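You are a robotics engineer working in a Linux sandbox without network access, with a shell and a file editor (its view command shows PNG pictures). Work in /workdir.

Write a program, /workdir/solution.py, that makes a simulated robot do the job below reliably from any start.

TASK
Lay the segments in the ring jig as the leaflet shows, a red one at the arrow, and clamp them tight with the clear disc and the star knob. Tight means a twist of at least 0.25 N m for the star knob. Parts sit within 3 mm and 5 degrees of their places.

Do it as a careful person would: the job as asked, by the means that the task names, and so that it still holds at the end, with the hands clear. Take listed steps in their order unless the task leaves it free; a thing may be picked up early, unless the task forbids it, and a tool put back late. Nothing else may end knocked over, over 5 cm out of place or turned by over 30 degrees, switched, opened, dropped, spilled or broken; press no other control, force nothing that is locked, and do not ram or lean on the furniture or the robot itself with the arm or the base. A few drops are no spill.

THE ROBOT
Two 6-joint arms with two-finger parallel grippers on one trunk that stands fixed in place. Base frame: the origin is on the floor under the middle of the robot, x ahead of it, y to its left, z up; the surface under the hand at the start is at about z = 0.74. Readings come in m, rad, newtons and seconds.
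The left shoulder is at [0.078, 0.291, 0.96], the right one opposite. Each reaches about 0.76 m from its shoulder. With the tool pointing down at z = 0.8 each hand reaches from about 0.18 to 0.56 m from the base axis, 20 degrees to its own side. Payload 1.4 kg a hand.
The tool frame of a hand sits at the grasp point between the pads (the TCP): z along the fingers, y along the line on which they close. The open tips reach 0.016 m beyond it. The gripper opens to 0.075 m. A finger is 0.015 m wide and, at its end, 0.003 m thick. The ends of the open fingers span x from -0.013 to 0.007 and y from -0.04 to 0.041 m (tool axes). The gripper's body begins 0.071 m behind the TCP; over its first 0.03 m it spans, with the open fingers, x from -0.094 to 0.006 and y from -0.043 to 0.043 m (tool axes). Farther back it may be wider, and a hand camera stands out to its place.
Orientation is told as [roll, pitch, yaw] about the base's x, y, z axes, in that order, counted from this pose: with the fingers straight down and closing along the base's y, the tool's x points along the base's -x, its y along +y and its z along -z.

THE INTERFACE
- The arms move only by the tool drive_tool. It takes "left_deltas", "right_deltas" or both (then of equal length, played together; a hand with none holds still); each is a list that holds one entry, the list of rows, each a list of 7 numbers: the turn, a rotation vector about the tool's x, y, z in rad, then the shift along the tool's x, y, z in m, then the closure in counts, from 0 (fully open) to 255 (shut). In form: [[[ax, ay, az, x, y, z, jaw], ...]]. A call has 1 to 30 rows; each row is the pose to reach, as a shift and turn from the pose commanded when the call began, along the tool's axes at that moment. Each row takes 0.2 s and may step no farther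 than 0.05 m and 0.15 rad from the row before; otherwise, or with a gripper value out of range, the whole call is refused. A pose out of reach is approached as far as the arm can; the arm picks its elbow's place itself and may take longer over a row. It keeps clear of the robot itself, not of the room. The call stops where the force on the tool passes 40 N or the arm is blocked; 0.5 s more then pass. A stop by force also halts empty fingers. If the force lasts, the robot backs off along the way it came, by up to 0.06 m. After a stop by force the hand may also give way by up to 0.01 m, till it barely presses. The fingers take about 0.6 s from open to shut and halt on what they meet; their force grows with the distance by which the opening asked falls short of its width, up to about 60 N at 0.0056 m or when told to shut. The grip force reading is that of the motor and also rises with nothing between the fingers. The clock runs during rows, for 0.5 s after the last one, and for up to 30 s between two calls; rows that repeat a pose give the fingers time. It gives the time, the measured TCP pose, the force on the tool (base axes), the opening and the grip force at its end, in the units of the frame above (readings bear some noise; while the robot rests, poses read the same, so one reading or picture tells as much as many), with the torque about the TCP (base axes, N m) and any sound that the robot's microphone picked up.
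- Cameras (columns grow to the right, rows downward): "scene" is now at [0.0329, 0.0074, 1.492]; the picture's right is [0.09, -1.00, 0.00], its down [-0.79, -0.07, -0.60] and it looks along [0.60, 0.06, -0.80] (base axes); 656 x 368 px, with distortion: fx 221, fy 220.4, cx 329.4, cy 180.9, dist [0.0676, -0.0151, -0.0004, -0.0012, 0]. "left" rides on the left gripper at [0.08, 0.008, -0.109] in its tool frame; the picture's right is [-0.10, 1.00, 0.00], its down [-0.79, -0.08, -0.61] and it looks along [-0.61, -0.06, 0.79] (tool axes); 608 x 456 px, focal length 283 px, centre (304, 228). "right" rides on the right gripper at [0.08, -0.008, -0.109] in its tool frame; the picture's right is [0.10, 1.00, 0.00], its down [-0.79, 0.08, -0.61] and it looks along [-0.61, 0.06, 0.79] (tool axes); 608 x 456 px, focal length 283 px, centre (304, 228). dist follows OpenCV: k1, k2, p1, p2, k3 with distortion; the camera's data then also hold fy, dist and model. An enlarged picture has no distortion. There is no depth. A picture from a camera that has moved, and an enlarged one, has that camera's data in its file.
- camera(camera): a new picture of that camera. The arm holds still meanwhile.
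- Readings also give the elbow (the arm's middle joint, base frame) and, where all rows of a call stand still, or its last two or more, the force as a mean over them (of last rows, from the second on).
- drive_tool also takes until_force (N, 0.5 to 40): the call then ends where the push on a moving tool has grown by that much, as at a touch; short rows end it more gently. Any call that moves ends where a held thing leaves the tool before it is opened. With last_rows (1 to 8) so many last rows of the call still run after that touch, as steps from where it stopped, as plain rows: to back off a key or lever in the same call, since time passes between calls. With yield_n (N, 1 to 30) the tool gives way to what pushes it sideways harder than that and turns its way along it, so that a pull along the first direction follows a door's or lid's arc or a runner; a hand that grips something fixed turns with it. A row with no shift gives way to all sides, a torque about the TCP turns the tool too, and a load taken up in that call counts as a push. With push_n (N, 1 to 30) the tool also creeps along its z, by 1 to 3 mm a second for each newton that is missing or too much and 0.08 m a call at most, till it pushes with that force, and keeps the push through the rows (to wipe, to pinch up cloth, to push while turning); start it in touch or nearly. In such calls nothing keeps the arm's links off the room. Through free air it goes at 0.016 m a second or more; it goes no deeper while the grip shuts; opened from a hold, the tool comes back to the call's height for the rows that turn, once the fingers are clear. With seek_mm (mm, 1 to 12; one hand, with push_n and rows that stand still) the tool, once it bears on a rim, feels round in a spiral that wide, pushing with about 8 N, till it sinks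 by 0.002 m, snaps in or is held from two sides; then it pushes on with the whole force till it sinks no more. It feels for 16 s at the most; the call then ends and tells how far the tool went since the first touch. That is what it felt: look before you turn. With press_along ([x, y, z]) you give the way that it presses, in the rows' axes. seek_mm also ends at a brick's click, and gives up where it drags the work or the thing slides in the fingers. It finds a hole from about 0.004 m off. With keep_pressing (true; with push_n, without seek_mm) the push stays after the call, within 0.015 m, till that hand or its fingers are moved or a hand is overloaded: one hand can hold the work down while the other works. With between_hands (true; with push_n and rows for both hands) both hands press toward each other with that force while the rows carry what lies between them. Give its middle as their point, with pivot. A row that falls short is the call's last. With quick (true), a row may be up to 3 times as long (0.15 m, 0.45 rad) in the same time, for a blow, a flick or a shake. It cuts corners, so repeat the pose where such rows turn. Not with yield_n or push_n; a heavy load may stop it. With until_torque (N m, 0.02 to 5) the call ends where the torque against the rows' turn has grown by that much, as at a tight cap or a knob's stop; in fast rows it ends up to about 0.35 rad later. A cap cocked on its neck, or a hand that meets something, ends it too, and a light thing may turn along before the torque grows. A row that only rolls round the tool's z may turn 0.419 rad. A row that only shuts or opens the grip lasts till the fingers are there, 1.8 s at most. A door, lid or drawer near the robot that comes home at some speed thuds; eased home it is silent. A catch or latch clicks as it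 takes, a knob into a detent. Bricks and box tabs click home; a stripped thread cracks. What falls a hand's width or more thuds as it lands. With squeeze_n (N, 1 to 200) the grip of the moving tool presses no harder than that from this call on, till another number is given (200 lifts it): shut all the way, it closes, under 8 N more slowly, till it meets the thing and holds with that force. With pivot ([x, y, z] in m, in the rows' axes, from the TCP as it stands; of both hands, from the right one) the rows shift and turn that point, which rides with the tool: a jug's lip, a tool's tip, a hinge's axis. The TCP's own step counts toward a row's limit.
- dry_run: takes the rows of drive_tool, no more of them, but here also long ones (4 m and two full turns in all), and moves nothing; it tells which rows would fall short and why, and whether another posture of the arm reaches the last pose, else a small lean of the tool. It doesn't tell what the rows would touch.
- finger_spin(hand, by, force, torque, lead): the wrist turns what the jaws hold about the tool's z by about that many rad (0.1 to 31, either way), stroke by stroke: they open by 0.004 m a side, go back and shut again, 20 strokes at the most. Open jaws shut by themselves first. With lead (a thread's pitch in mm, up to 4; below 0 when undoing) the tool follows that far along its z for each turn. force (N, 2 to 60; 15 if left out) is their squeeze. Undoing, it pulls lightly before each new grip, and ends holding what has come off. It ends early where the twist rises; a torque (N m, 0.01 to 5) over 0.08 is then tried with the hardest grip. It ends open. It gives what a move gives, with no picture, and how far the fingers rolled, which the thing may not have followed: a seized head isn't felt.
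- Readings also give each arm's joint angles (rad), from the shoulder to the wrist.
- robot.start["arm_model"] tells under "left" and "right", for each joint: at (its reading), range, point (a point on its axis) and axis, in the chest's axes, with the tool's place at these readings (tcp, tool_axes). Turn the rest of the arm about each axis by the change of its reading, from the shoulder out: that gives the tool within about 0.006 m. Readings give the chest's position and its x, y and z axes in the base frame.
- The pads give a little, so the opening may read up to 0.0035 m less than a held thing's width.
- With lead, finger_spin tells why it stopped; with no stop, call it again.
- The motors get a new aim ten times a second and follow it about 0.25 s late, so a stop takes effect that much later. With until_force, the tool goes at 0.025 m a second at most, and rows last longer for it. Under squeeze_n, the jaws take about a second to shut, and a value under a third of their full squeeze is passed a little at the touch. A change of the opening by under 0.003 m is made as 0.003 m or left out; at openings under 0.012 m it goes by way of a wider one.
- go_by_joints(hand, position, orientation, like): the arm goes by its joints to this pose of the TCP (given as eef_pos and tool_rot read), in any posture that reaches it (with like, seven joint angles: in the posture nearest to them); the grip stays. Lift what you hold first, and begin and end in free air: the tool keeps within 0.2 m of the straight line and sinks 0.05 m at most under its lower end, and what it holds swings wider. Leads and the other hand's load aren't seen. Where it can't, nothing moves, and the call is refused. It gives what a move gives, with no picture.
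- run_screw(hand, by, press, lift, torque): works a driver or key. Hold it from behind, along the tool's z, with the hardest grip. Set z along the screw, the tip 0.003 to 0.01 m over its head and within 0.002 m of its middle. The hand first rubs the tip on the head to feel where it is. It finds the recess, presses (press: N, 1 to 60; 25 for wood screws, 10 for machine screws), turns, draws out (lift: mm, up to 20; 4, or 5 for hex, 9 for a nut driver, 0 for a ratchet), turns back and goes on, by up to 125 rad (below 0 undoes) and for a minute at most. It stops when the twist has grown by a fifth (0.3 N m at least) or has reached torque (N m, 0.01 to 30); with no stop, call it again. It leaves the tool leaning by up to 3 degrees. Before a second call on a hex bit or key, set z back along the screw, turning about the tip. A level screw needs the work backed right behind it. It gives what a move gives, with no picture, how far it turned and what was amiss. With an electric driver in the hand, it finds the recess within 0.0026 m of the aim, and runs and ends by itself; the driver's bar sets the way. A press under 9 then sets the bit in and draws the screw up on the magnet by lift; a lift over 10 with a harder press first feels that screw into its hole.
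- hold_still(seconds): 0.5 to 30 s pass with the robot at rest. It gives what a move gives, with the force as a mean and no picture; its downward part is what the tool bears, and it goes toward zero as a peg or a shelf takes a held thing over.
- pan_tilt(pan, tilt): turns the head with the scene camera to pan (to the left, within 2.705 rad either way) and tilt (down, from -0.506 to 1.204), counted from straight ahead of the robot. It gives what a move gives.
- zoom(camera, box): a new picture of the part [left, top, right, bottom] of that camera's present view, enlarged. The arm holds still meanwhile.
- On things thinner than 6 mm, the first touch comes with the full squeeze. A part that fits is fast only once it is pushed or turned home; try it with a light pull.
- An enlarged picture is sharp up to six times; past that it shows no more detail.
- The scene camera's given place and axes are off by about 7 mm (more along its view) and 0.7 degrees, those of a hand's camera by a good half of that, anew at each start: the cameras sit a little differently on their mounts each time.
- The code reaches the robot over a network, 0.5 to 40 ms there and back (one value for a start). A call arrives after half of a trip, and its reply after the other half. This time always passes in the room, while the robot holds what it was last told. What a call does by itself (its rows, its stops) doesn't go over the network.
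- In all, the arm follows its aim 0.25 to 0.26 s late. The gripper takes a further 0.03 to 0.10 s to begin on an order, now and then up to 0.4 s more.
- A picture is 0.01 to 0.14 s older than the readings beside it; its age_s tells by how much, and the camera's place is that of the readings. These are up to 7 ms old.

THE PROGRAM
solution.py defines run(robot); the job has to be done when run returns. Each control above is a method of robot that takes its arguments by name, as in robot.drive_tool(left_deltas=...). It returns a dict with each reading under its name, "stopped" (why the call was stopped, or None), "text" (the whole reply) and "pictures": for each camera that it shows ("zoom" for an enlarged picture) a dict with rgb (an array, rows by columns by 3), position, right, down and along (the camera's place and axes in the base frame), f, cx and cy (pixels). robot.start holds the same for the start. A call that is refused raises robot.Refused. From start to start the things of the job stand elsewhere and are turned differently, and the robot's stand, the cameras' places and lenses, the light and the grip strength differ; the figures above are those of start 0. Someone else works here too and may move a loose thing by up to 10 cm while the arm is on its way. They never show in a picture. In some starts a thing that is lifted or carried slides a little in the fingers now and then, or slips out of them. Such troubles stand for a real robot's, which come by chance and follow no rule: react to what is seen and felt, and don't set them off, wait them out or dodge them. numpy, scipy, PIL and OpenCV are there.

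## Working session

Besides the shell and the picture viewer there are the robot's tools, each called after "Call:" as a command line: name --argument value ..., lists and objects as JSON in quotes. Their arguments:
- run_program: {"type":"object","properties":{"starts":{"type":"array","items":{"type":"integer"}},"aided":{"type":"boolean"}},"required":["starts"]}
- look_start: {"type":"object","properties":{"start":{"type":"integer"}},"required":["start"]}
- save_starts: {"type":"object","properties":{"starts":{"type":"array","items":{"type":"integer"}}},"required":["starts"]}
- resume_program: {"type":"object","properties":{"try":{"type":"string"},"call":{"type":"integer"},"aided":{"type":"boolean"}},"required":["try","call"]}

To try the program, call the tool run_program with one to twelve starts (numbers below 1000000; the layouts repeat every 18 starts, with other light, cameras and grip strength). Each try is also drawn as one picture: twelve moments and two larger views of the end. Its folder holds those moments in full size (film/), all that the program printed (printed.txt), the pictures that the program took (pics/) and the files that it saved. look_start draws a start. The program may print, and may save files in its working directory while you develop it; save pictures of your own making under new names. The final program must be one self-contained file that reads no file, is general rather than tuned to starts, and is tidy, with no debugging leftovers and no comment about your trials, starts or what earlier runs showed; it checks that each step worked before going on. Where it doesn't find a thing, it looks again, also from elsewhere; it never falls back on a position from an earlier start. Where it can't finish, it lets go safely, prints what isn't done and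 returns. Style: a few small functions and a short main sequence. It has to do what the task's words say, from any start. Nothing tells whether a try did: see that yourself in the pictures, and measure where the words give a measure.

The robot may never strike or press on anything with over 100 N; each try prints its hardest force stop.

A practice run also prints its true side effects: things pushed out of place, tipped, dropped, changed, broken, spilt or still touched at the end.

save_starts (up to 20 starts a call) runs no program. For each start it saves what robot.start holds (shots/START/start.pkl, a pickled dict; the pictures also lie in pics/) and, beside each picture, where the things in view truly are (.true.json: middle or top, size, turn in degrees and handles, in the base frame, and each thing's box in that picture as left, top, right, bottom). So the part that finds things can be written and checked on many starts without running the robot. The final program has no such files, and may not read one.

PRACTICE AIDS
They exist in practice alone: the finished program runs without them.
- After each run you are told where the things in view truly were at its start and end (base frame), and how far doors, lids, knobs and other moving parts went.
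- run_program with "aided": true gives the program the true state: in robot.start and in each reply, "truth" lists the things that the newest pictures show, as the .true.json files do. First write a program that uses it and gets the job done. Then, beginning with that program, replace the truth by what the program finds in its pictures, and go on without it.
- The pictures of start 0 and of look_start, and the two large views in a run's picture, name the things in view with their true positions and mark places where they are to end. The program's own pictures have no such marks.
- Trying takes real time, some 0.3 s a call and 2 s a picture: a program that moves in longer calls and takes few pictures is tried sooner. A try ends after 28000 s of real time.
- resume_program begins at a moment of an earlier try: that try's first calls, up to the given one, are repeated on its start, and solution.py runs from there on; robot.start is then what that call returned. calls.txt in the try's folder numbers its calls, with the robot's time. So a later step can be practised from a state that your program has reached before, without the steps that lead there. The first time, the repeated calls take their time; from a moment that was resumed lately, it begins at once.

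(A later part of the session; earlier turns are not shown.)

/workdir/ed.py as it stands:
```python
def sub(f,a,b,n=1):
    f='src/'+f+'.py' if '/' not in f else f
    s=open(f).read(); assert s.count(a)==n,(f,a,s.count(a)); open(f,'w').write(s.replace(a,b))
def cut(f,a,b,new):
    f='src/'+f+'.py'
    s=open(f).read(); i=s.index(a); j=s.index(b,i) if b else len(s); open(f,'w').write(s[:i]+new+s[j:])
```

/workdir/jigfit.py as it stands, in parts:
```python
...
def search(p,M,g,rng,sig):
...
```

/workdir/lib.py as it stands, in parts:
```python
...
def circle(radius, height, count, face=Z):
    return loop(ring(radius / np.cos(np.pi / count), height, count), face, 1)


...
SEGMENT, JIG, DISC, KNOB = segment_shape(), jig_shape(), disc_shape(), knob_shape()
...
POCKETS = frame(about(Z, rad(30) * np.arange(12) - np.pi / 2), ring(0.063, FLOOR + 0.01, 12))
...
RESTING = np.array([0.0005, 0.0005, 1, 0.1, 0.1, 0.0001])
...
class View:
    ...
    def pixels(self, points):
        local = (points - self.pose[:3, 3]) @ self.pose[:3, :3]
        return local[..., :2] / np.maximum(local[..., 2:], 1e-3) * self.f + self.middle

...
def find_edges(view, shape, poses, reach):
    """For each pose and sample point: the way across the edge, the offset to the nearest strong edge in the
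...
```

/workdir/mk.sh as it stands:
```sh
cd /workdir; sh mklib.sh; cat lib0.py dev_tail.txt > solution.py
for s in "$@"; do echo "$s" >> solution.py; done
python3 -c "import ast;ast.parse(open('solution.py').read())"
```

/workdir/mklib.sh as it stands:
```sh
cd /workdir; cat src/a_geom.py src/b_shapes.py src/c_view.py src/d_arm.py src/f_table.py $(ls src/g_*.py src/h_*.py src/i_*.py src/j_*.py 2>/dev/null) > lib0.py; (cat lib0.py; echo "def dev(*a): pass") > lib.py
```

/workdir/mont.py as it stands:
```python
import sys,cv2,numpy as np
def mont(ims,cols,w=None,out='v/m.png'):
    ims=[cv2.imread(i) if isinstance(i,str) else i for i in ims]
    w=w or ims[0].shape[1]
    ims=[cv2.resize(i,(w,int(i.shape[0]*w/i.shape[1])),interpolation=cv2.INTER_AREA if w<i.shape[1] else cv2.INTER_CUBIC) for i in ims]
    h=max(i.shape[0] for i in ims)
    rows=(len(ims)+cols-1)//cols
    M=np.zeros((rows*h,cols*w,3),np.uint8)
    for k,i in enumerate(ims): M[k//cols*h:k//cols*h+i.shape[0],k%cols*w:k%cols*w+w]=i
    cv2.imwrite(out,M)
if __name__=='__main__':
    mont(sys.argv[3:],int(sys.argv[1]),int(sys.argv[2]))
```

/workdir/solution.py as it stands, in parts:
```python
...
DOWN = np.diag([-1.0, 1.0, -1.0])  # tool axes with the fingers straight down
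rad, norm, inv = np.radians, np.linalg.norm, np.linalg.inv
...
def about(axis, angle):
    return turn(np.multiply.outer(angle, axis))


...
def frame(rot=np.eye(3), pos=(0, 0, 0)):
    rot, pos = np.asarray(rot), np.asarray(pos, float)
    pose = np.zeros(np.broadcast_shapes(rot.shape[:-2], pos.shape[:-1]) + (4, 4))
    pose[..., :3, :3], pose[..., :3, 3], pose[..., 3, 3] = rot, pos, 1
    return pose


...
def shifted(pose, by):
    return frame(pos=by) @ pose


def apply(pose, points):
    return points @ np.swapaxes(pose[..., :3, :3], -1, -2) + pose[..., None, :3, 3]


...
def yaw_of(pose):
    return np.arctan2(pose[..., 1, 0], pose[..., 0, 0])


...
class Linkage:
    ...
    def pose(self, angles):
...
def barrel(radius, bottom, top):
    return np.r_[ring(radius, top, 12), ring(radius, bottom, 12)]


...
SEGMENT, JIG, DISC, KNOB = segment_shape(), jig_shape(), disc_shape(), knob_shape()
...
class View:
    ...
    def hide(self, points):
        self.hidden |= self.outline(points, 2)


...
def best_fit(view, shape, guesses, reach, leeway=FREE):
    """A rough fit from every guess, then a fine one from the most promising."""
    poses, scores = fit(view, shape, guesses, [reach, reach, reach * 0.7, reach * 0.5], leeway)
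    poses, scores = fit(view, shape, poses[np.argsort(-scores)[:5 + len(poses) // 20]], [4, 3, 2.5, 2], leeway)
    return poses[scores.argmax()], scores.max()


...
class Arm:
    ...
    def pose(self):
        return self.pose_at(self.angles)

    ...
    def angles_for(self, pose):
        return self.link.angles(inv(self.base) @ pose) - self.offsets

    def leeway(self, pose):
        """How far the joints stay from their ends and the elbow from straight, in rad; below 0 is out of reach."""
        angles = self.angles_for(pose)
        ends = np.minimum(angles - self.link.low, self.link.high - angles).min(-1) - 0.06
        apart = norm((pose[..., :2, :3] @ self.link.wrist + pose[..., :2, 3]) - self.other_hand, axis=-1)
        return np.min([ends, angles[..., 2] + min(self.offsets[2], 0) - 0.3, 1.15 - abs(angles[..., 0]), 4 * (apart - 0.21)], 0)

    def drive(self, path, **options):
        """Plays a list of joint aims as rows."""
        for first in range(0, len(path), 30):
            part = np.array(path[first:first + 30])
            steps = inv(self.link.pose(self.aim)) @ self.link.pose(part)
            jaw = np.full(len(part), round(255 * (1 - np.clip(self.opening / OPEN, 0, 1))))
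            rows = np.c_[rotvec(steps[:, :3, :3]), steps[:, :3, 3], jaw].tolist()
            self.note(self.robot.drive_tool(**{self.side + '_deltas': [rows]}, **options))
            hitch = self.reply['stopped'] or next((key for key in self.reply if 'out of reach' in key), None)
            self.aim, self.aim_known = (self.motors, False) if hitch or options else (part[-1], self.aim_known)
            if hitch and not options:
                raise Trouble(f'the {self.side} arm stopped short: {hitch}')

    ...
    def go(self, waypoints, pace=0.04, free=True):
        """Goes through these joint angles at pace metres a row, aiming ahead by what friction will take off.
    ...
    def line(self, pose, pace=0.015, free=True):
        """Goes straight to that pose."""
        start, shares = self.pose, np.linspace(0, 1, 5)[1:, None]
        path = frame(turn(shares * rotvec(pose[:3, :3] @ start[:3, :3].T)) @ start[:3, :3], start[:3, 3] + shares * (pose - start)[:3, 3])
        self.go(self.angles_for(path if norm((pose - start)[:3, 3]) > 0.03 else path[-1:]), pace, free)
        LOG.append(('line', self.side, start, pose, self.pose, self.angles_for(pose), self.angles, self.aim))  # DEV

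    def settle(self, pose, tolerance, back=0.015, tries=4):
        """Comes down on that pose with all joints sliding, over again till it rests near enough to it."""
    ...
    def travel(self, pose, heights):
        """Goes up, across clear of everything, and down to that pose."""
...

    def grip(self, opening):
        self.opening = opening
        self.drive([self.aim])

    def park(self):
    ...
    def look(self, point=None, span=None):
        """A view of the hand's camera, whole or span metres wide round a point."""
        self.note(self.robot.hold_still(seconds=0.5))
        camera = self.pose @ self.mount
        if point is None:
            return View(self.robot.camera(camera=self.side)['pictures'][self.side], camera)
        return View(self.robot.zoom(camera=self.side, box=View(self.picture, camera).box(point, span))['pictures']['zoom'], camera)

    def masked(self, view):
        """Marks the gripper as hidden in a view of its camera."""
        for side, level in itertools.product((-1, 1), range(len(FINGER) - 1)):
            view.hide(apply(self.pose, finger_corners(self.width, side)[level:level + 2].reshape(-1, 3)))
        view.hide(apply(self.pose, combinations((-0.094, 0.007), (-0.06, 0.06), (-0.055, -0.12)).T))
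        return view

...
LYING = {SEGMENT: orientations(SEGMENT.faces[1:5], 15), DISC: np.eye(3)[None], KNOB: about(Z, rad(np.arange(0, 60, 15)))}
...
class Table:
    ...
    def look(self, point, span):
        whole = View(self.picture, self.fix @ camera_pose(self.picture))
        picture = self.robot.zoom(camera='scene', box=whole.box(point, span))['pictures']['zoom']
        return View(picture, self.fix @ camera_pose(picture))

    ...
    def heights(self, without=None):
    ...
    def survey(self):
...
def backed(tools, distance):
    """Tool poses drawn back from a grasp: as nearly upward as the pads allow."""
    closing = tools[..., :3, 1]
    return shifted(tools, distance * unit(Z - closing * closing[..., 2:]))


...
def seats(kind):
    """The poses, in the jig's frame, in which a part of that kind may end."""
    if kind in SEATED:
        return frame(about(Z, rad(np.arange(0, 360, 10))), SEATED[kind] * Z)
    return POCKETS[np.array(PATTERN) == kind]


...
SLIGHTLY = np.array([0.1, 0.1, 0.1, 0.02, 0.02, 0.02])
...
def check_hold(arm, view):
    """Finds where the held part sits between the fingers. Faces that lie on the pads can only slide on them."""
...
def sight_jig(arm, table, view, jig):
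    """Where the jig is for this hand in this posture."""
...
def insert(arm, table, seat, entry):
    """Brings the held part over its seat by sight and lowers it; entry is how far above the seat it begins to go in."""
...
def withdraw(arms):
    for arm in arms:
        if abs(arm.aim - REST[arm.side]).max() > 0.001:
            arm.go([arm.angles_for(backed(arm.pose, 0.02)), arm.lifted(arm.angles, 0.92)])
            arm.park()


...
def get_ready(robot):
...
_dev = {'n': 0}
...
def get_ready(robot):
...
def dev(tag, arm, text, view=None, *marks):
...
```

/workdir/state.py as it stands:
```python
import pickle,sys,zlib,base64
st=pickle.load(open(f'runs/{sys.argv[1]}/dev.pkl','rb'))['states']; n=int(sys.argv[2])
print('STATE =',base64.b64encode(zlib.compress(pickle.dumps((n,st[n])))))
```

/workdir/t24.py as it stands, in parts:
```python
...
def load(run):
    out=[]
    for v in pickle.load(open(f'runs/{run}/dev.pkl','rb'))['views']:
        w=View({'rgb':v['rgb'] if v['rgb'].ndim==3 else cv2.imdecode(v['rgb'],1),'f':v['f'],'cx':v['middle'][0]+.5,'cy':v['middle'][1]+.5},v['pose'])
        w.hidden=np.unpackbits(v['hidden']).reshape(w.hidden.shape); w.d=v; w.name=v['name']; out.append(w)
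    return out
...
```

View /workdir/v/m.png

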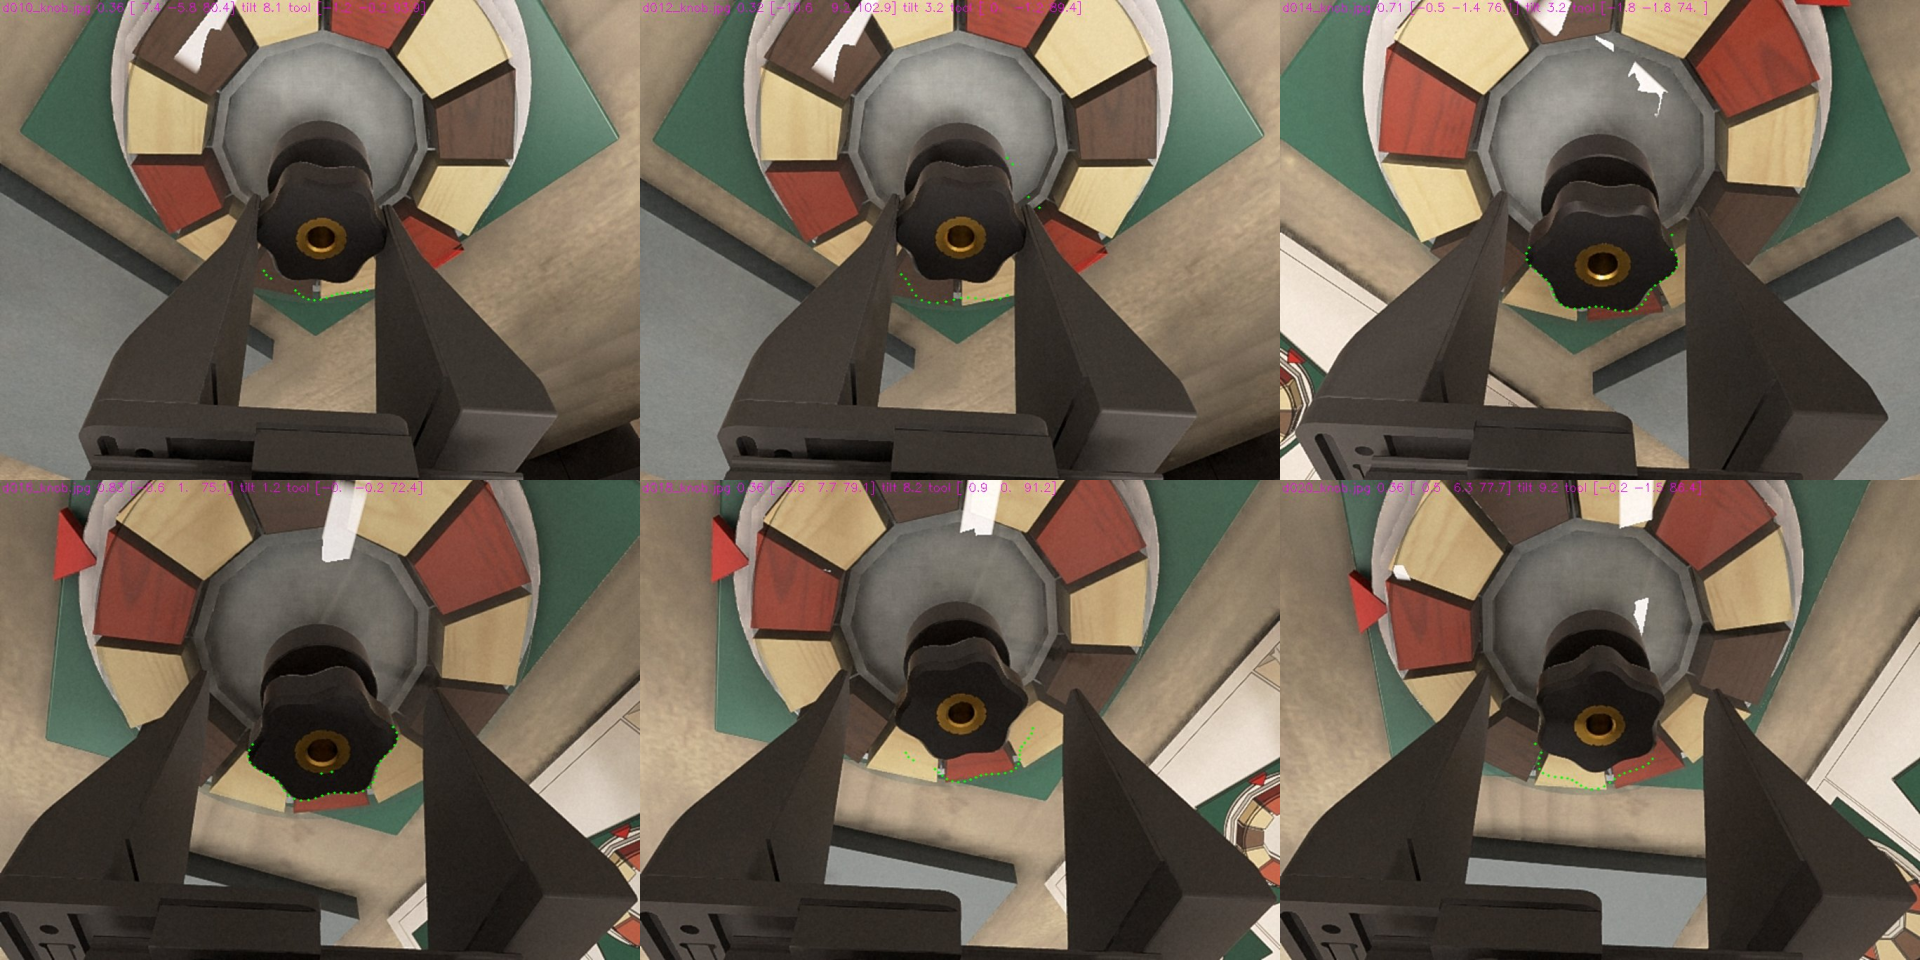

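```bash
cd /workdir; python3 - <<'E'
from ed import *
sub('d_arm',"if hitch or options else","if hitch or 'seek_mm' in options else")
sub('d_arm',"""    def grip(self, opening):
        self.opening = opening
        self.drive([self.aim])
""","""    def grip(self, opening, squeeze=200):
        self.opening = opening
        self.drive([self.aim], squeeze_n=squeeze)
""")
sub('d_arm',"if hitch and not options:","if hitch and 'seek_mm' not in options:")
E
cat > exp_knob.txt <<'E'

def place(arms, arm, table):
    check_hold(arm, arm.look(arm.pose[:3, 3], 0.2))
    part = arm.held
    seat = seats(part.kind)[23]
    def rep(tag):
        r = arm.reply
        dev(tag, arm, f"{((inv(table.jig) @ arm.pose)[:3, 3] * 1e3).round(1)} lag {((arm.aim - arm.angles) * 1e3).round().astype(int)} w {arm.width} g {r['right_gripper_force']} F {r['right_ft_force']} T {r['right_wrist_torque']}")
    def see():
        v = arm.look(arm.pose[:3, 3], 0.2); v2 = copy.deepcopy(v); v2.hide(apply(table.jig, barrel(.024, .04, .09))); jig = sight_jig(arm, table, v2, table.jig)
        s, sc = best_fit(arm.masked(v), KNOB, jig @ frame(LYING[KNOB], np.outer(0.07 + np.arange(0, 0.012, 0.004), Z)[:, None]), 8, SLIGHTLY + [0, 0, 1, 0, 0, 0])
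        t = [t for t in _dev['robot'].truth if 'knob' in t['name']]
        dev('knob', arm, f'{sc:.2f} {((inv(jig) @ s)[:3, 3] * 1e3).round(1)} tilt {np.degrees(np.arccos((inv(jig) @ s)[2, 2])):.1f} {[{k: x for k, x in t.items() if k not in ("name", "size", "box", "foot_top_z")} for t in t]}', v, (KNOB, s))
        return jig, s
    insert(arm, table, shifted(seat, 0.0075 * Z), 0.005)
    rep('on')
    arm.grip(0.058); arm.held = None; rep('open')
    jig, s = see()
    arm.line(backed(arm.pose, 0.04)); withdraw([arm])
    def tools(h): return jig @ frame(about(Z, -rad(np.arange(0, 720, 5))) @ DOWN, (h + 0.012) * Z)
    h = (inv(jig) @ s)[2, 3]
    ok = arm.leeway(tools(h)) > 0
    runs = [list(g) for k, g in itertools.groupby(range(len(ok)), lambda i: ok[i]) if k]
    print([(r[0], r[-1]) for r in runs], arm.link.low, arm.link.high)
    best = max(runs, key=len)
    arm.travel(backed(tools(h)[best[0]], 0.03), table.heights())
    arm.line(tools(h)[best[0]]); rep('start')
    for k, sq in enumerate(SQ):
        arm.grip(0, sq); rep('shut')
        path = shifted(tools(h)[best], np.outer(-np.arange(len(best)) / 72 * 0.00125, Z))
        arm.go(arm.angles_for(path[2::2]), 0.04, free=False); rep(f'turned{sq}')
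        arm.grip(0.058); rep('open')
        jig, s = see(); h = (inv(jig) @ s)[2, 3]
        arm.go(arm.angles_for(tools(h)[best[::-2][1:]]), 0.04, free=False); rep('back')
    raise SystemError
SQ = [12] * 14
E
sh mk.sh; cat exp_knob.txt >> solution.py; python3 state.py 020_start7 716 >> solution.py
```

```text
(no output)
```

Call:
resume_program --try "020_start7" --call 716 --aided true

```text
start 7: the program ran to its end; ended at 1494 s after 126 calls; force stops 0; side effects: none; picture: runs/022_start7/film.png
truly, at the start (base frame, m): ring jig middle [0.48, -0.09, 0.775], turned -90.0 degrees; red wood segment middle [0.49, 0.138, 0.768], turned -96.0 degrees; pale wood segment middle [0.424, 0.266, 0.768], turned -86.0 degrees; dark wood segment middle [0.556, 0.202, 0.768], turned -90.0 degrees; pale wood segment middle [0.424, 0.074, 0.768], turned -83.0 degrees; red wood segment middle [0.424, 0.202, 0.768], turned -93.0 degrees; pale wood segment middle [0.556, 0.138, 0.768], turned -96.0 degrees; dark wood segment middle [0.49, 0.266, 0.768], turned -86.0 degrees; pale wood segment middle [0.49, 0.074, 0.768], turned -90.0 degrees; red wood segment middle [0.57, 0.06, 0.768], turned 83.0 degrees; pale wood segment middle [0.49, 0.202, 0.768], turned -93.0 degrees; dark wood segment middle [0.424, 0.138, 0.768], turned -96.0 degrees; pale wood segment middle [0.556, 0.266, 0.768], turned -86.0 degrees; press disc middle [0.432, -0.445, 0.769], turned -122.0 degrees; star knob middle [0.401, -0.292, 0.769], turned -117.0 degrees; segment board middle [0.49, 0.17, 0.749], turned -90.0 degrees
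truly, at the end (base frame, m): ring jig middle [0.48, -0.09, 0.775], turned -90.0 degrees; red wood segment middle [0.511, -0.035, 0.766], turned -30.0 degrees; pale wood segment middle [0.426, -0.059, 0.766], turned 60.0 degrees; dark wood segment middle [0.543, -0.09, 0.766], turned -90.0 degrees; pale wood segment middle [0.48, -0.153, 0.766], turned -179.0 degrees; red wood segment middle [0.417, -0.09, 0.766], turned 90.0 degrees; pale wood segment middle [0.535, -0.059, 0.766], turned -60.0 degrees; dark wood segment middle [0.448, -0.035, 0.766], turned 30.0 degrees; pale wood segment middle [0.479, -0.027, 0.766], turned 0.0 degrees; red wood segment middle [0.511, -0.145, 0.766], turned -150.0 degrees; pale wood segment middle [0.425, -0.122, 0.766], turned 120.0 degrees; dark wood segment middle [0.448, -0.145, 0.766], turned 150.0 degrees; pale wood segment middle [0.535, -0.122, 0.766], turned -120.0 degrees; press disc middle [0.48, -0.09, 0.787], turned 89.0 degrees; star knob middle [0.48, -0.09, 0.809], turned -106.0 degrees; segment board middle [0.49, 0.17, 0.749], turned -90.0 degrees
[(7, 53), (79, 125)] [-2.58306034 -1.53600328 -0.20487636 -1.29592607 -1.53587927 -2.05944284] [3.01944966 2.05937672 2.81454364 1.77585393 1.53590073 2.05953716]
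TROUBLE the right arm stopped short: stopped in row 19 (right hand): the held thing left the tool; the commanded pose is now the measured one
TROUBLE no part can be taken
TROUBLE no part can be taken
TROUBLE no part can be taken
```

```bash
cd /workdir; cut -c1-220 runs/022_start7/dev.txt | grep -v " hold \| laid \| jig \| back\| open " | sed 's/d0.*jpg//' | tail -n +6
```

```text
[725 1190s] grip r width 0.0411 miss [-2.5  0.6 -0.9] 
[738 1211s] above r [-1.2  0.  11.6] 
[739 1212s] down r [ 0.1 -0.2 -0.7] 
[741 1214s] seen r [-0.1 -0.6 -0.7] 
[741 1214s] on r [ 0.5  0.2 88.8] lag [  6  10  18 -20   1   5] w 0.0408 g 55.5 F [1.5, 0.6, 4.4] T [-0.31, 0.38, 0.03] 
[744 1216s] knob r 0.73 [-0.1 -0.7 76.7] tilt 0.5 [{'centre': [0.48, -0.09, 0.817], 'yaw': -70.0, 'tilt': 0}] 
[751 1232s] start r [ 1.7  0.5 89.3] lag [ -6  11  13 -13  12 -10] w 0.0578 g 0.0 F [-0.4, -0.1, 0.3] T [0.03, 0.03, 0.01] 
[752 1234s] shut r [ 0.5  0.5 88. ] lag [-6  9 10 -5  7 -3] w 0.0415 g 8.3 F [-1.5, -0.3, 2.2] T [-0.04, 0.06, 0.03] 
[754 1244s] turned12 r [ 1.1 -0.7 87.2] lag [  1 -17  11  -4   7  13] w 0.0415 g 8.3 F [0.7, -0.2, 1.0] T [0.04, -0.14, 0.02] 
[757 1246s] knob r 0.76 [ 0.1  0.8 76.1] tilt 0.2 [{'centre': [0.48, -0.09, 0.816], 'yaw': 60.0, 'tilt': 0}] 
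[760 1259s] shut r [-0.4  1.7 85.6] lag [ -2 -15   0   3   2  -5] w 0.0415 g 9.3 F [0.9, 0.8, -0.2] T [-0.02, 0.0, 0.01] 
[762 1269s] turned12 r [ 1.2 -2.5 85.2] lag [  5 -20  10  -3   2  16] w 0.0411 g 8.4 F [2.5, 0.4, 0.9] T [-0.03, 0.07, 0.07] 
[765 1271s] knob r 0.75 [-0.3  1.2 75.1] tilt 0.3 [{'centre': [0.48, -0.09, 0.815], 'yaw': -167.0, 'tilt': 0}] 
[768 1284s] shut r [-1.7  2.8 85.6] lag [  2 -16   3   1   0  -2] w 0.0405 g 15.5 F [1.1, 0.6, 0.4] T [-0.02, -0.03, 0.01] 
[770 1294s] turned12 r [ 1.5 -3.3 85.1] lag [  4 -24  19 -15   2   7] w 0.0405 g 13.4 F [3.3, 0.1, 0.1] T [0.08, 0.02, 0.09] 
[773 1296s] knob r 0.75 [-0.1  1.1 74.5] tilt 0.7 [{'centre': [0.48, -0.09, 0.814], 'yaw': -38.0, 'tilt': 0}] 
[776 1308s] shut r [-1.   2.4 84.7] lag [  1 -21  10  -8  -1  -5] w 0.0415 g 15.6 F [0.2, 0.6, 0.1] T [0.02, -0.05, 0.02] 
[778 1319s] turned12 r [ 1.3 -2.7 84.4] lag [  4 -17   7  -4  -2   7] w 0.0411 g 15.2 F [3.9, 2.3, -0.5] T [0.0, 0.31, 0.08] 
[781 1321s] knob r 0.75 [ 0.   1.3 73.6] tilt 0.5 [{'centre': [0.48, -0.09, 0.814], 'yaw': 92.0, 'tilt': 0}] 
[784 1333s] shut r [-0.6  2.  84.1] lag [  0 -17   4  -3  -1  -5] w 0.0411 g 10.8 F [0.0, 0.7, 0.3] T [-0.04, -0.03, -0.04] 
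[786 1343s] turned12 r [ 1.2 -2.3 83.8] lag [  6 -16   5  -2  -1  10] w 0.0411 g 9.5 F [3.4, 1.4, -0.2] T [-0.05, 0.14, 0.07] 
[789 1345s] knob r 0.73 [-0.   1.1 73. ] tilt 0.4 [{'centre': [0.48, -0.09, 0.813], 'yaw': -136.0, 'tilt': 0}] 
[792 1357s] shut r [-1.5  2.1 82. ] lag [  1 -20   5   0   1   0] w 0.0408 g 15.7 F [0.1, 0.9, -0.3] T [0.01, 0.05, 0.0] 
[794 1368s] turned12 r [ 1.3 -4.1 82.2] lag [  3 -17   5   3   5  11] w 0.0405 g 13.5 F [4.5, 0.9, 0.3] T [-0.03, 0.21, 0.07] 
[797 1370s] knob r 0.72 [-0.1  1.1 72.1] tilt 0.6 [{'centre': [0.48, -0.09, 0.812], 'yaw': -8.0, 'tilt': 0}] 
[800 1382s] shut r [-0.4  1.8 81.3] lag [ -1 -14  -7   9   0  -2] w 0.0415 g 10.8 F [-0.9, 0.6, 0.4] T [0.04, -0.03, -0.01] 
[802 1392s] turned12 r [ 1.2 -2.8 80.4] lag [  4 -21   8   0  -1  12] w 0.0415 g 11.2 F [2.5, -0.1, 0.7] T [-0.02, 0.16, 0.01] 
[805 1394s] knob r 0.74 [-0.1  1.2 71.2] tilt 0.4 [{'centre': [0.48, -0.09, 0.811], 'yaw': 123.0, 'tilt': 0}] 
[808 1407s] shut r [-0.4  1.4 79.2] lag [ -1 -21   2   2   1  -4] w 0.0411 g 9.9 F [-0.7, 0.0, -0.1] T [0.05, -0.08, 0.0] 
[810 1417s] turned12 r [ 1.6 -3.4 79.4] lag [  2 -18   3   2  -2   7] w 0.0405 g 9.9 F [4.2, 1.7, 0.6] T [-0.04, 0.14, 0.08] 
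[813 1419s] knob r 0.73 [-0.3  1.3 70.2] tilt 0.5 [{'centre': [0.48, -0.09, 0.811], 'yaw': -101.0, 'tilt': 0}] 
[816 1431s] shut r [ 0.1  1.4 80.5] lag [ -1 -19   6  -4  -2  -7] w 0.0415 g 10.7 F [0.1, 2.0, 0.7] T [-0.01, -0.01, -0.01] 
[818 1442s] turned12 r [ 1.4 -1.8 79.9] lag [  6 -22  14  -9  -5  19] w 0.0411 g 9.7 F [1.7, -0.7, 0.2] T [0.02, -0.14, 0.07] 
[821 1444s] knob r 0.71 [-0.1  1.1 69.7] tilt 0.7 [{'centre': [0.48, -0.09, 0.81], 'yaw': 29.0, 'tilt': 0}] 
[824 1456s] shut r [-2.4  3.4 79.8] lag [  0 -16   1   5   1  -4] w 0.0411 g 15.7 F [0.3, 1.2, 0.3] T [0.03, -0.09, -0.01] 
[826 1467s] turned12 r [ 1.5 -9.4 80.1] lag [ -6 -16   2  15  23  21] w 0.0411 g 11.2 F [0.2, 1.5, -0.2] T [-0.02, -0.05, 0.12] 
[829 1469s] knob r 0.73 [ 0.   1.2 69.3] tilt 0.2 [{'centre': [0.48, -0.09, 0.809], 'yaw': -105.0, 'tilt': 0}] 
[832 1481s] shut r [-1.4  2.3 79.3] lag [ -4 -14   0   6   5  -1] w 0.0408 g 15.8 F [0.1, 0.7, -0.3] T [-0.04, -0.06, 0.06] 
[833 1486s] REPLY drive_tool stopped in row 19 (right hand): the held thing left the tool; the commanded pose is now the measured one []
[833 1486s] TROUBLE  the right arm stopped short: stopped in row 19 (right hand): the held thing left the tool; the commanded pose is now the measured one 
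[836 1493s] state
[838 1493s] topmost  [('disc', 0.45, array([ 0. ,  0.4, 49.1])), ('knob', 0.7, array([ 0. , -0. , 70.3]))] 
[838 1493s] survey  filled [0, 1, 2, 3, 4, 5, 6, 7, 8, 9, 10, 11] loose  
[838 1493s] TROUBLE  no part can be taken 
[838 1493s] state
[840 1493s] topmost  [('disc', 0.46, array([ 0.1,  0.4, 49. ])), ('knob', 0.7, array([ 0. , -0. , 70.3]))] 
[840 1493s] survey  filled [0, 1, 2, 3, 4, 5, 6, 7, 8, 9, 10, 11] loose  
[840 1493s] TROUBLE  no part can be taken 
[840 1493s] state
[842 1493s] topmost  [('disc', 0.46, array([ 0.1,  0.4, 49. ])), ('knob', 0.7, array([ 0. , -0. , 70.3]))] 
[842 1493s] survey  filled [0, 1, 2, 3, 4, 5, 6, 7, 8, 9, 10, 11] loose  
[842 1493s] TROUBLE  no part can be taken 
```

```bash
cd /workdir; cat > exp_knob.txt <<'E'

def _run(robot):
    arms, table = get_ready(robot); arm = arms[1]; table.survey()
    def rep(tag):
        r = arm.reply
        dev(tag, arm, f"{((inv(table.jig) @ arm.pose)[:3, 3] * 1e3).round(1)} yaw {np.degrees(yaw_of(arm.pose)):.1f} lag {((arm.aim - arm.angles) * 1e3).round().astype(int)} w {arm.width} g {r['right_gripper_force']} F {r['right_ft_force']} T {r['right_wrist_torque']}")
    def see():
        v = arm.look(arm.pose[:3, 3], 0.2); v2 = copy.deepcopy(v); v2.hide(apply(table.jig, barrel(.024, .04, .09))); jig = sight_jig(arm, table, v2, table.jig)
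        s, sc = best_fit(arm.masked(v), KNOB, jig @ frame(LYING[KNOB], np.outer(0.07 + np.arange(0, 0.012, 0.004), Z)[:, None]), 8, SLIGHTLY + [0, 0, 1, 0, 0, 0])
        t = [t for t in _dev['robot'].truth if 'knob' in t['name']]
        dev('knob', arm, f'{sc:.2f} {((inv(jig) @ s)[:3, 3] * 1e3).round(1)} yaw {np.degrees(yaw_of(inv(jig) @ s)) % 60:.1f} {[{k: x for k, x in t.items() if k not in ("name", "size", "box", "foot_top_z")} for t in t]}', v, (KNOB, s))
        return jig, s
    jig = table.jig; h = 0.0695
    def tools(h): return jig @ frame(about(Z, -rad(np.arange(0, 720, 2.5))) @ DOWN, (h + 0.012) * Z)
    arm.opening = 0.058
    arm.travel(backed(tools(h)[16], 0.03), table.heights())
    jig, s = see()
    arm.settle(tools(h)[16], 0.001); rep('start')
    arm.grip(0); rep('shut')
    for k in range(17, 50):
        arm.go(arm.angles_for(tools(h)[k:k + 1]), 0.04, free=False); rep('turned')
        if k % 4 == 0: see()
    arm.grip(0.058); rep('open'); see()
    arm.line(backed(arm.pose, 0.04)); withdraw([arm])
E
sh mk.sh; cat exp_knob.txt >> solution.py; python3 state.py 022_start7 836 >> solution.py; grep -n "^836 " runs/022_start7/calls.txt; head -3 runs/022_start7/calls.txt
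```

```text
836:836 1492.9 s go_by_joints
1 1.6 s drive_tool
2 2.3 s go_by_joints
3 5.6 s drive_tool
```

Call:
resume_program --try "022_start7" --call 836 --aided true

```text
start 7: the program ran to its end; ended at 1560 s after 67 calls; force stops 0; side effects: none; picture: runs/023_start7/film.png
truly, at the start (base frame, m): ring jig middle [0.48, -0.09, 0.775], turned -90.0 degrees; red wood segment middle [0.49, 0.138, 0.768], turned -96.0 degrees; pale wood segment middle [0.424, 0.266, 0.768], turned -86.0 degrees; dark wood segment middle [0.556, 0.202, 0.768], turned -90.0 degrees; pale wood segment middle [0.424, 0.074, 0.768], turned -83.0 degrees; red wood segment middle [0.424, 0.202, 0.768], turned -93.0 degrees; pale wood segment middle [0.556, 0.138, 0.768], turned -96.0 degrees; dark wood segment middle [0.49, 0.266, 0.768], turned -86.0 degrees; pale wood segment middle [0.49, 0.074, 0.768], turned -90.0 degrees; red wood segment middle [0.57, 0.06, 0.768], turned 83.0 degrees; pale wood segment middle [0.49, 0.202, 0.768], turned -93.0 degrees; dark wood segment middle [0.424, 0.138, 0.768], turned -96.0 degrees; pale wood segment middle [0.556, 0.266, 0.768], turned -86.0 degrees; press disc middle [0.432, -0.445, 0.769], turned -122.0 degrees; star knob middle [0.401, -0.292, 0.769], turned -117.0 degrees; segment board middle [0.49, 0.17, 0.749], turned -90.0 degrees
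truly, at the end (base frame, m): ring jig middle [0.48, -0.09, 0.775], turned -90.0 degrees; red wood segment middle [0.511, -0.035, 0.766], turned -30.0 degrees; pale wood segment middle [0.426, -0.059, 0.766], turned 60.0 degrees; dark wood segment middle [0.543, -0.09, 0.766], turned -90.0 degrees; pale wood segment middle [0.48, -0.153, 0.766], turned -179.0 degrees; red wood segment middle [0.417, -0.09, 0.766], turned 90.0 degrees; pale wood segment middle [0.535, -0.059, 0.766], turned -60.0 degrees; dark wood segment middle [0.449, -0.035, 0.766], turned 30.0 degrees; pale wood segment middle [0.479, -0.027, 0.766], turned 0.0 degrees; red wood segment middle [0.512, -0.145, 0.766], turned -150.0 degrees; pale wood segment middle [0.426, -0.122, 0.766], turned 120.0 degrees; dark wood segment middle [0.448, -0.145, 0.766], turned 150.0 degrees; pale wood segment middle [0.535, -0.122, 0.766], turned -120.0 degrees; press disc middle [0.481, -0.09, 0.787], turned 89.0 degrees; star knob middle [0.48, -0.09, 0.809], turned -139.0 degrees; segment board middle [0.49, 0.17, 0.749], turned -90.0 degrees
```

```bash
cd /workdir; cut -c1-200 runs/023_start7/dev.txt | grep -v " hold \| laid \| jig " | sed 's/d0.*jpg//; s/  */ /g'
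```

```text
[838 0s] topmost [('disc', 0.45, array([ 0.1, 0.4, 49. ])), ('knob', 0.7, array([ 0. , -0. , 70.2]))] 
[842 1501s] knob r 0.73 [-0. -0. 69.] yaw 14.7 [{'centre': [0.48, -0.09, 0.809], 'yaw': -106.0, 'tilt': 0}] 
[846 1514s] start r [ 3.3 2.4 78. ] yaw -39.1 lag [ 6 11 -3 -3 2 7] w 0.0581 g 0.1 F [-0.9, -0.5, 0.4] T [0.01, 0.02, -0.03] 
[847 1516s] shut r [ 1.1 -0. 77. ] yaw -39.0 lag [ 3 11 -8 16 -2 6] w 0.0405 g 56.0 F [-0.2, -0.8, 0.4] T [0.23, -0.13, 0.13] 
[848 1516s] turned r [ 1.4 0.2 76.9] yaw -40.1 lag [-13 3 -22 19 1 34] w 0.0405 g 55.4 F [-3.8, -1.8, -2.8] T [0.37, -0.56, 0.32] 
[849 1517s] turned r [ 1.4 0.2 77.2] yaw -41.5 lag [-12 -10 -29 21 6 54] w 0.0405 g 55.5 F [-3.5, -1.1, -5.4] T [0.11, -0.33, 0.4] 
[850 1518s] turned r [ 0.8 0.4 77.1] yaw -44.5 lag [ -6 4 -18 13 7 48] w 0.0408 g 56.1 F [-3.3, -2.6, -0.7] T [0.1, -0.17, 0.49] 
[851 1518s] turned r [ 1. 0.9 78.1] yaw -45.8 lag [ 2 -11 -32 21 6 69] w 0.0408 g 56.0 F [2.5, 0.7, -4.4] T [-0.25, 0.34, 0.41] 
[853 1520s] knob r 0.72 [ 0. -0.3 69.7] yaw 7.8 [{'centre': [0.48, -0.09, 0.809], 'yaw': -113.0, 'tilt': 0}] 
[854 1520s] turned r [ 1.1 -0. 77.1] yaw -48.5 lag [ 2 9 -28 20 7 64] w 0.0408 g 56.5 F [-0.9, -2.2, -1.5] T [0.23, -0.33, 0.59] 
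[855 1521s] turned r [ 1. 0.5 77.1] yaw -50.4 lag [ 2 12 -34 23 6 75] w 0.0408 g 55.8 F [-3.1, -4.3, -1.3] T [0.29, -0.4, 0.67] 
[856 1522s] turned r [ 0.7 0.1 77.7] yaw -52.6 lag [ 1 14 -35 24 3 79] w 0.0408 g 56.2 F [1.4, -0.2, -1.9] T [-0.22, 0.49, 0.58] 
[857 1523s] turned r [ 0.6 0.4 77.3] yaw -54.7 lag [ -6 11 -31 19 2 85] w 0.0408 g 55.9 F [-0.1, -0.2, -0.4] T [-0.21, 0.37, 0.59] 
[859 1524s] knob r 0.72 [ 0.4 -0.3 69.6] yaw 59.3 [{'centre': [0.48, -0.09, 0.809], 'yaw': -121.0, 'tilt': 0}] 
[860 1524s] turned r [ 0.4 0.3 77.4] yaw -57.1 lag [-10 7 -23 12 3 87] w 0.0408 g 56.3 F [-1.7, 0.2, -3.8] T [0.17, -0.29, 0.73] 
[861 1525s] turned r [ 0.9 0.3 77.2] yaw -58.8 lag [-13 7 -32 16 5 101] w 0.0408 g 56.3 F [-0.5, 0.3, -2.0] T [-0.04, 0.29, 0.76] 
[862 1526s] turned r [ 0.6 0.1 77.2] yaw -61.2 lag [-14 10 -30 16 5 102] w 0.0408 g 56.0 F [0.6, 0.5, -0.6] T [-0.11, 0.44, 0.73] 
[863 1527s] turned r [ 0.8 0.2 77.1] yaw -63.3 lag [-13 9 -28 11 7 108] w 0.0408 g 55.5 F [-0.1, -0.4, -2.9] T [-0.07, 0.42, 0.78] 
[865 1528s] knob r 0.70 [ 0.4 -0.2 69.7] yaw 51.8 [{'centre': [0.48, -0.09, 0.809], 'yaw': -129.0, 'tilt': 0}] 
[866 1529s] turned r [ 0.5 -0.2 77.2] yaw -66.1 lag [-14 6 -23 10 6 102] w 0.0408 g 55.8 F [-0.2, 0.3, -2.2] T [-0.04, 0.23, 0.75] 
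[867 1529s] turned r [ 1. -0.2 77.2] yaw -68.4 lag [-15 9 -38 22 6 105] w 0.0408 g 56.3 F [-1.4, -1.4, -2.1] T [-0.05, 0.22, 0.78] 
[868 1530s] turned r [ 1.2 -0.7 77.2] yaw -72.2 lag [-16 8 -26 14 6 82] w 0.0408 g 56.1 F [-1.5, -1.5, -2.2] T [-0.02, 0.11, 0.68] 
[869 1531s] turned r [ 1.3 -0.5 77.2] yaw -75.3 lag [-15 7 -25 15 8 72] w 0.0408 g 56.5 F [-4.5, -2.2, -2.0] T [0.14, -0.33, 0.56] 
[871 1532s] knob r 0.71 [ 0.3 -0.5 69.3] yaw 49.6 [{'centre': [0.48, -0.09, 0.809], 'yaw': -130.0, 'tilt': 0}] 
[872 1533s] turned r [ 1.1 -0.6 77.5] yaw -78.5 lag [-15 1 -23 16 7 60] w 0.0405 g 54.9 F [-4.5, -3.2, -3.2] T [0.11, -0.08, 0.52] 
[873 1534s] turned r [ 0.9 -1.3 77.6] yaw -81.9 lag [-15 5 -23 20 10 44] w 0.0401 g 52.7 F [-2.8, 0.0, -3.6] T [-0.09, 0.0, 0.27] 
[874 1534s] turned r [ 0.5 -1.3 77.6] yaw -83.1 lag [-16 12 -31 25 10 66] w 0.0398 g 51.8 F [-0.5, 0.4, -1.8] T [0.0, 0.21, 0.53] 
[875 1535s] turned r [ 0.9 -0.9 77.3] yaw -84.3 lag [-16 6 -21 12 10 88] w 0.0398 g 51.3 F [-4.5, -2.2, -2.2] T [0.12, 0.02, 0.69] 
[877 1536s] knob r 0.69 [ 0. -0.4 69.5] yaw 48.6 [{'centre': [0.48, -0.09, 0.809], 'yaw': -131.0, 'tilt': 0}] 
[878 1537s] turned r [ 0.8 -1.3 77.3] yaw -86.1 lag [-18 11 -32 20 9 98] w 0.0398 g 50.5 F [-1.1, -1.3, -2.4] T [-0.04, 0.32, 0.78] 
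[879 1538s] turned r [ 0.3 -2.2 77.5] yaw -88.0 lag [-20 9 -26 17 9 108] w 0.0398 g 51.6 F [0.9, 0.3, -0.8] T [-0.06, -0.02, 0.95] 
[880 1539s] turned r [ 0.6 -2.1 77.3] yaw -89.9 lag [-20 9 -28 16 10 118] w 0.0398 g 51.2 F [-1.2, -1.2, -1.7] T [0.0, 0.15, 1.0] 
[881 1539s] turned r [ 0.5 -2.4 77.4] yaw -92.0 lag [-22 11 -31 20 9 122] w 0.0398 g 51.7 F [-1.4, -0.7, -2.3] T [0.01, 0.05, 1.05] 
[883 1540s] knob r 0.71 [ 0.1 -0.6 69.4] yaw 44.4 [{'centre': [0.48, -0.09, 0.809], 'yaw': -135.0, 'tilt': 0}] 
[884 1541s] turned r [-0.1 -3. 77.6] yaw -94.6 lag [-23 5 -18 12 8 120] w 0.0398 g 51.6 F [1.0, 0.2, -0.5] T [0.02, 0.08, 1.06] 
[885 1542s] turned r [-0.4 -3.3 78. ] yaw -96.5 lag [-24 -6 -21 15 8 129] w 0.0401 g 53.1 F [3.6, 2.3, -0.6] T [0.06, 0.26, 1.16] 
[886 1543s] turned r [-0. -3.6 77.5] yaw -99.3 lag [-25 -6 -13 10 9 124] w 0.0401 g 53.8 F [-3.6, -2.3, -3.3] T [0.01, 0.07, 1.03] 
[887 1544s] turned r [-1.1 -4.7 78.5] yaw -102.6 lag [-22 -12 -31 31 16 111] w 0.0405 g 55.1 F [1.6, 1.9, -3.7] T [-0.01, 0.19, 0.95] 
[889 1545s] knob r 0.71 [ 0.1 -0.4 69.6] yaw 41.9 [{'centre': [0.48, -0.09, 0.809], 'yaw': -138.0, 'tilt': 0}] 
[890 1545s] turned r [-1. -5.2 77.6] yaw -105.5 lag [-23 7 -21 26 16 104] w 0.0405 g 55.2 F [0.1, -0.3, -2.3] T [0.02, 0.24, 0.79] 
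[891 1546s] turned r [-2.5 -6.6 77.7] yaw -111.1 lag [-20 5 -21 41 17 52] w 0.0394 g 49.6 F [-0.4, -0.3, -4.3] T [0.03, 0.24, 0.37] 
[892 1547s] turned r [-3.4 -7.3 78.1] yaw -113.9 lag [-20 8 -21 45 20 48] w 0.0391 g 47.5 F [1.0, 2.3, -3.4] T [0.09, 0.09, 0.44] 
[893 1548s] turned r [-3.8 -7.8 78.1] yaw -115.8 lag [-20 7 -15 43 22 58] w 0.0391 g 46.7 F [3.1, 1.7, -1.2] T [0.07, 0.2, 0.48] 
[895 1549s] knob r 0.68 [ 0. -0.4 69.7] yaw 41.3 [{'centre': [0.48, -0.09, 0.809], 'yaw': -138.0, 'tilt': 0}] 
[896 1550s] turned r [-4. -7.9 77.7] yaw -117.5 lag [-21 6 -16 43 22 70] w 0.0388 g 46.3 F [-2.0, -0.5, -3.6] T [0.08, 0.13, 0.59] 
[897 1551s] open r [-0.2 1.7 79.1] yaw -121.7 lag [ -7 7 -17 17 11 12] w 0.0578 g 0.1 F [-2.7, -1.5, -0.9] T [0.06, -0.06, 0.01] 
[899 1552s] knob r 0.69 [ 0.2 -0.5 69.6] yaw 41.5 [{'centre': [0.48, -0.09, 0.809], 'yaw': -139.0, 'tilt': 0}] 
```

```bash
cd /workdir; cat > t36.py <<'E'
from t24 import *
import re
for run in sys.argv[1:]:
  V={v.name:v for v in load(run)}
  last=None; filled=[]; out=[]; laid=None
  for line in open(f'runs/{run}/dev.txt'):
    m=re.search(r'd\d+_\w+.jpg',line)
    v=V.get(m.group(0)) if m else None
    if v and 'hold' in v.name: held=inv(v.d['tool'])@v.d['marks'][0]
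    if v and 'jig' in v.name: last=(inv(v.d['marks'][0])@v.d['tool'],held,line.split()[3])
    if v and 'laid' in v.name: laid=v
    m=re.search(r'filled (\[.*\])',line)
    if m:
        new=set(eval(m.group(1)))-set(filled); filled=eval(m.group(1))
        for i in new:
            J,sc=best_fit(laid,JIG,laid.d['marks'][0][[k for k in range(12)][0]]@inv(POCKETS[0]),4,RESTING) if 'J' not in globals() else (J,0)
            P=inv(J)@laid.d['marks'][0][i]; tool,h,side=last; E=tool@h
            d=tool[:3,:3].T@((E-P)[:3,3]*[1,1,0])
            out.append(d*1e3)
            print(i,side,'est-actual in tool',d[:2]*1e3,'actual in pocket',(inv(POCKETS[i])@P)[:2,3]*1e3,'est',(inv(POCKETS[i])@E)[:3,3]*1e3,'yaw est',np.degrees(yaw_of(inv(POCKETS[i])@E)).round(1),np.degrees(yaw_of(inv(POCKETS[i])@P)).round(1),'held',h[:3,3]*1e3)
  print(np.mean(out,0),np.std(out,0)); del J
E
python3 t36.py 020_start7 019_start7
```

```text
0 l est-actual in tool [-1.27  0.88] actual in pocket [0.3  0.33] est [-1.08 -0.55  2.21] yaw est 0.0 0.1 held [ 2.65 -0.16 13.04]
8 l est-actual in tool [-0.92 -0.06] actual in pocket [0.5  0.07] est [1.51 0.02 0.24] yaw est -0.0 -0.0 held [-1.78 -0.16 18.44]
4 r est-actual in tool [-0.55  0.28] actual in pocket [-0.24  0.62] est [-0.8   0.34  0.58] yaw est 0.2 -0.2 held [-1.9   0.33 14.52]
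10 l est-actual in tool [-1.2   0.21] actual in pocket [0.6  0.18] est [-0.61 -0.04 -0.55] yaw est 0.2 0.2 held [-3.07 -0.2  16.99]
2 r est-actual in tool [-0.72  0.83] actual in pocket [0.12 0.28] est [-0.6  -0.56  1.11] yaw est 0.3 -0.1 held [-4.06  0.39 12.75]
6 r est-actual in tool [ 0.15 -0.11] actual in pocket [-0.19  0.46] est [-0.34  0.36  0.42] yaw est 0.1 -0.1 held [-1.37  0.4  13.51]
11 l est-actual in tool [-0.16 -0.13] actual in pocket [ 0.11 -0.39] est [ 0.26 -0.52  0.9 ] yaw est 0.1 0.1 held [-3.22 -0.15 15.35]
3 r est-actual in tool [-1.01  0.16] actual in pocket [-0.13  0.3 ] est [-1.17  0.14  1.71] yaw est 0.1 0.7 held [-0.1   0.17 13.16]
9 l est-actual in tool [-0.63 -0.02] actual in pocket [-0.11  0.25] est [0.57 0.23 0.3 ] yaw est 0.1 -0.2 held [ 3.33 -0.19 14.14]
1 l est-actual in tool [-0.61 -0.2 ] actual in pocket [-0.74  0.14] est [-1.4   0.34 -0.03] yaw est -0.1 -0.1 held [-0.25 -0.11 18.27]
5 r est-actual in tool [-1.23  0.61] actual in pocket [0.32 0.67] est [-0.95  0.06  1.93] yaw est 0.1 -0.4 held [-1.44  0.3  13.13]
7 l est-actual in tool [-0.69 -0.23] actual in pocket [0.54 0.66] est [1.42 0.43 1.17] yaw est -0.1 0.0 held [ 5.39 -0.28 11.88]
[-0.74  0.19  0.2 ] [0.41 0.38 0.22]
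0 l est-actual in tool [-1.05 -0.11] actual in pocket [0.35 0.22] est [-0.78  0.33  1.99] yaw est -0.1 0.3 held [ 3.01 -0.3  13.38]
8 l est-actual in tool [-1.13 -0.03] actual in pocket [-0.29  0.16] est [0.93 0.12 1.55] yaw est -0.0 0.1 held [-3.91 -0.17 16.38]
4 r est-actual in tool [-0.99  0.08] actual in pocket [-0.37  0.5 ] est [-1.36  0.42  3.19] yaw est -0.1 0.4 held [-3.63  0.27 11.67]
10 l est-actual in tool [-0.95 -0.27] actual in pocket [0.47 0.12] est [-0.48  0.4  -0.76] yaw est -0.1 0.1 held [-4.58 -0.19 16.15]
2 r est-actual in tool [-0.53  0.19] actual in pocket [-0.04 -0.15] est [-0.64 -0.33  2.66] yaw est 0.1 -0.0 held [-5.1   0.11 16.92]
6 r est-actual in tool [-0.27 -0.07] actual in pocket [0.18 0.33] est [ 0.45  0.27 -0.68] yaw est -0.1 -0.2 held [-1.92  0.34 14.71]
11 l est-actual in tool [-0.59  0.17] actual in pocket [ 0.06 -0.75] est [ 0.65 -0.58  1.27] yaw est -0.1 0.0 held [-3.05 -0.12 15.  ]
1 r est-actual in tool [-0.23 -0.08] actual in pocket [-0.09 -0.59] est [-0.32 -0.51  0.62] yaw est -0.1 -0.3 held [-4.12  0.31 13.39]
3 r est-actual in tool [-1.14 -0.08] actual in pocket [-0.76  0.25] est [-1.9   0.33  1.42] yaw est 0.1 0.4 held [-6.18  0.26 13.34]
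5 r est-actual in tool [-1.07 -0.18] actual in pocket [-0.3  -0.14] est [-1.41  0.03  0.87] yaw est 0.1 0.0 held [ 0.45  0.26 14.3 ]
[-0.79 -0.04  0.15] [0.34 0.14 0.19]
```

```bash
cd /workdir; cat > t37.py <<'E'
from t24 import *
from mont import mont
V=[v for v in load('020_start7') if 'hold' in v.name]
ims=[]
for v in V[2::7][:8]:
    P=v.d['marks'][0]; k=5
    u=v.pixels(P[:3,3]); im=cv2.resize(v.rgb[...,::-1],None,fx=k,fy=k,interpolation=cv2.INTER_CUBIC); im=(255*(im/255.)**0.7).astype(np.uint8)
    _,_,off,st,seen=find_edges(v,SEGMENT,P[None],2.5)
    for q in v.pixels(apply(P,SEGMENT.points))[seen[0]>0]: cv2.circle(im,tuple((((q+.5)*k-.5)*8).astype(int).tolist()),20,(0,255,0),-1,cv2.LINE_AA,3)
    ims.append(cv2.getRectSubPix(im,(800,800),tuple((u*k).tolist())))
mont(ims,4,480)
E
python3 t37.py
```

```text
(no output)
```

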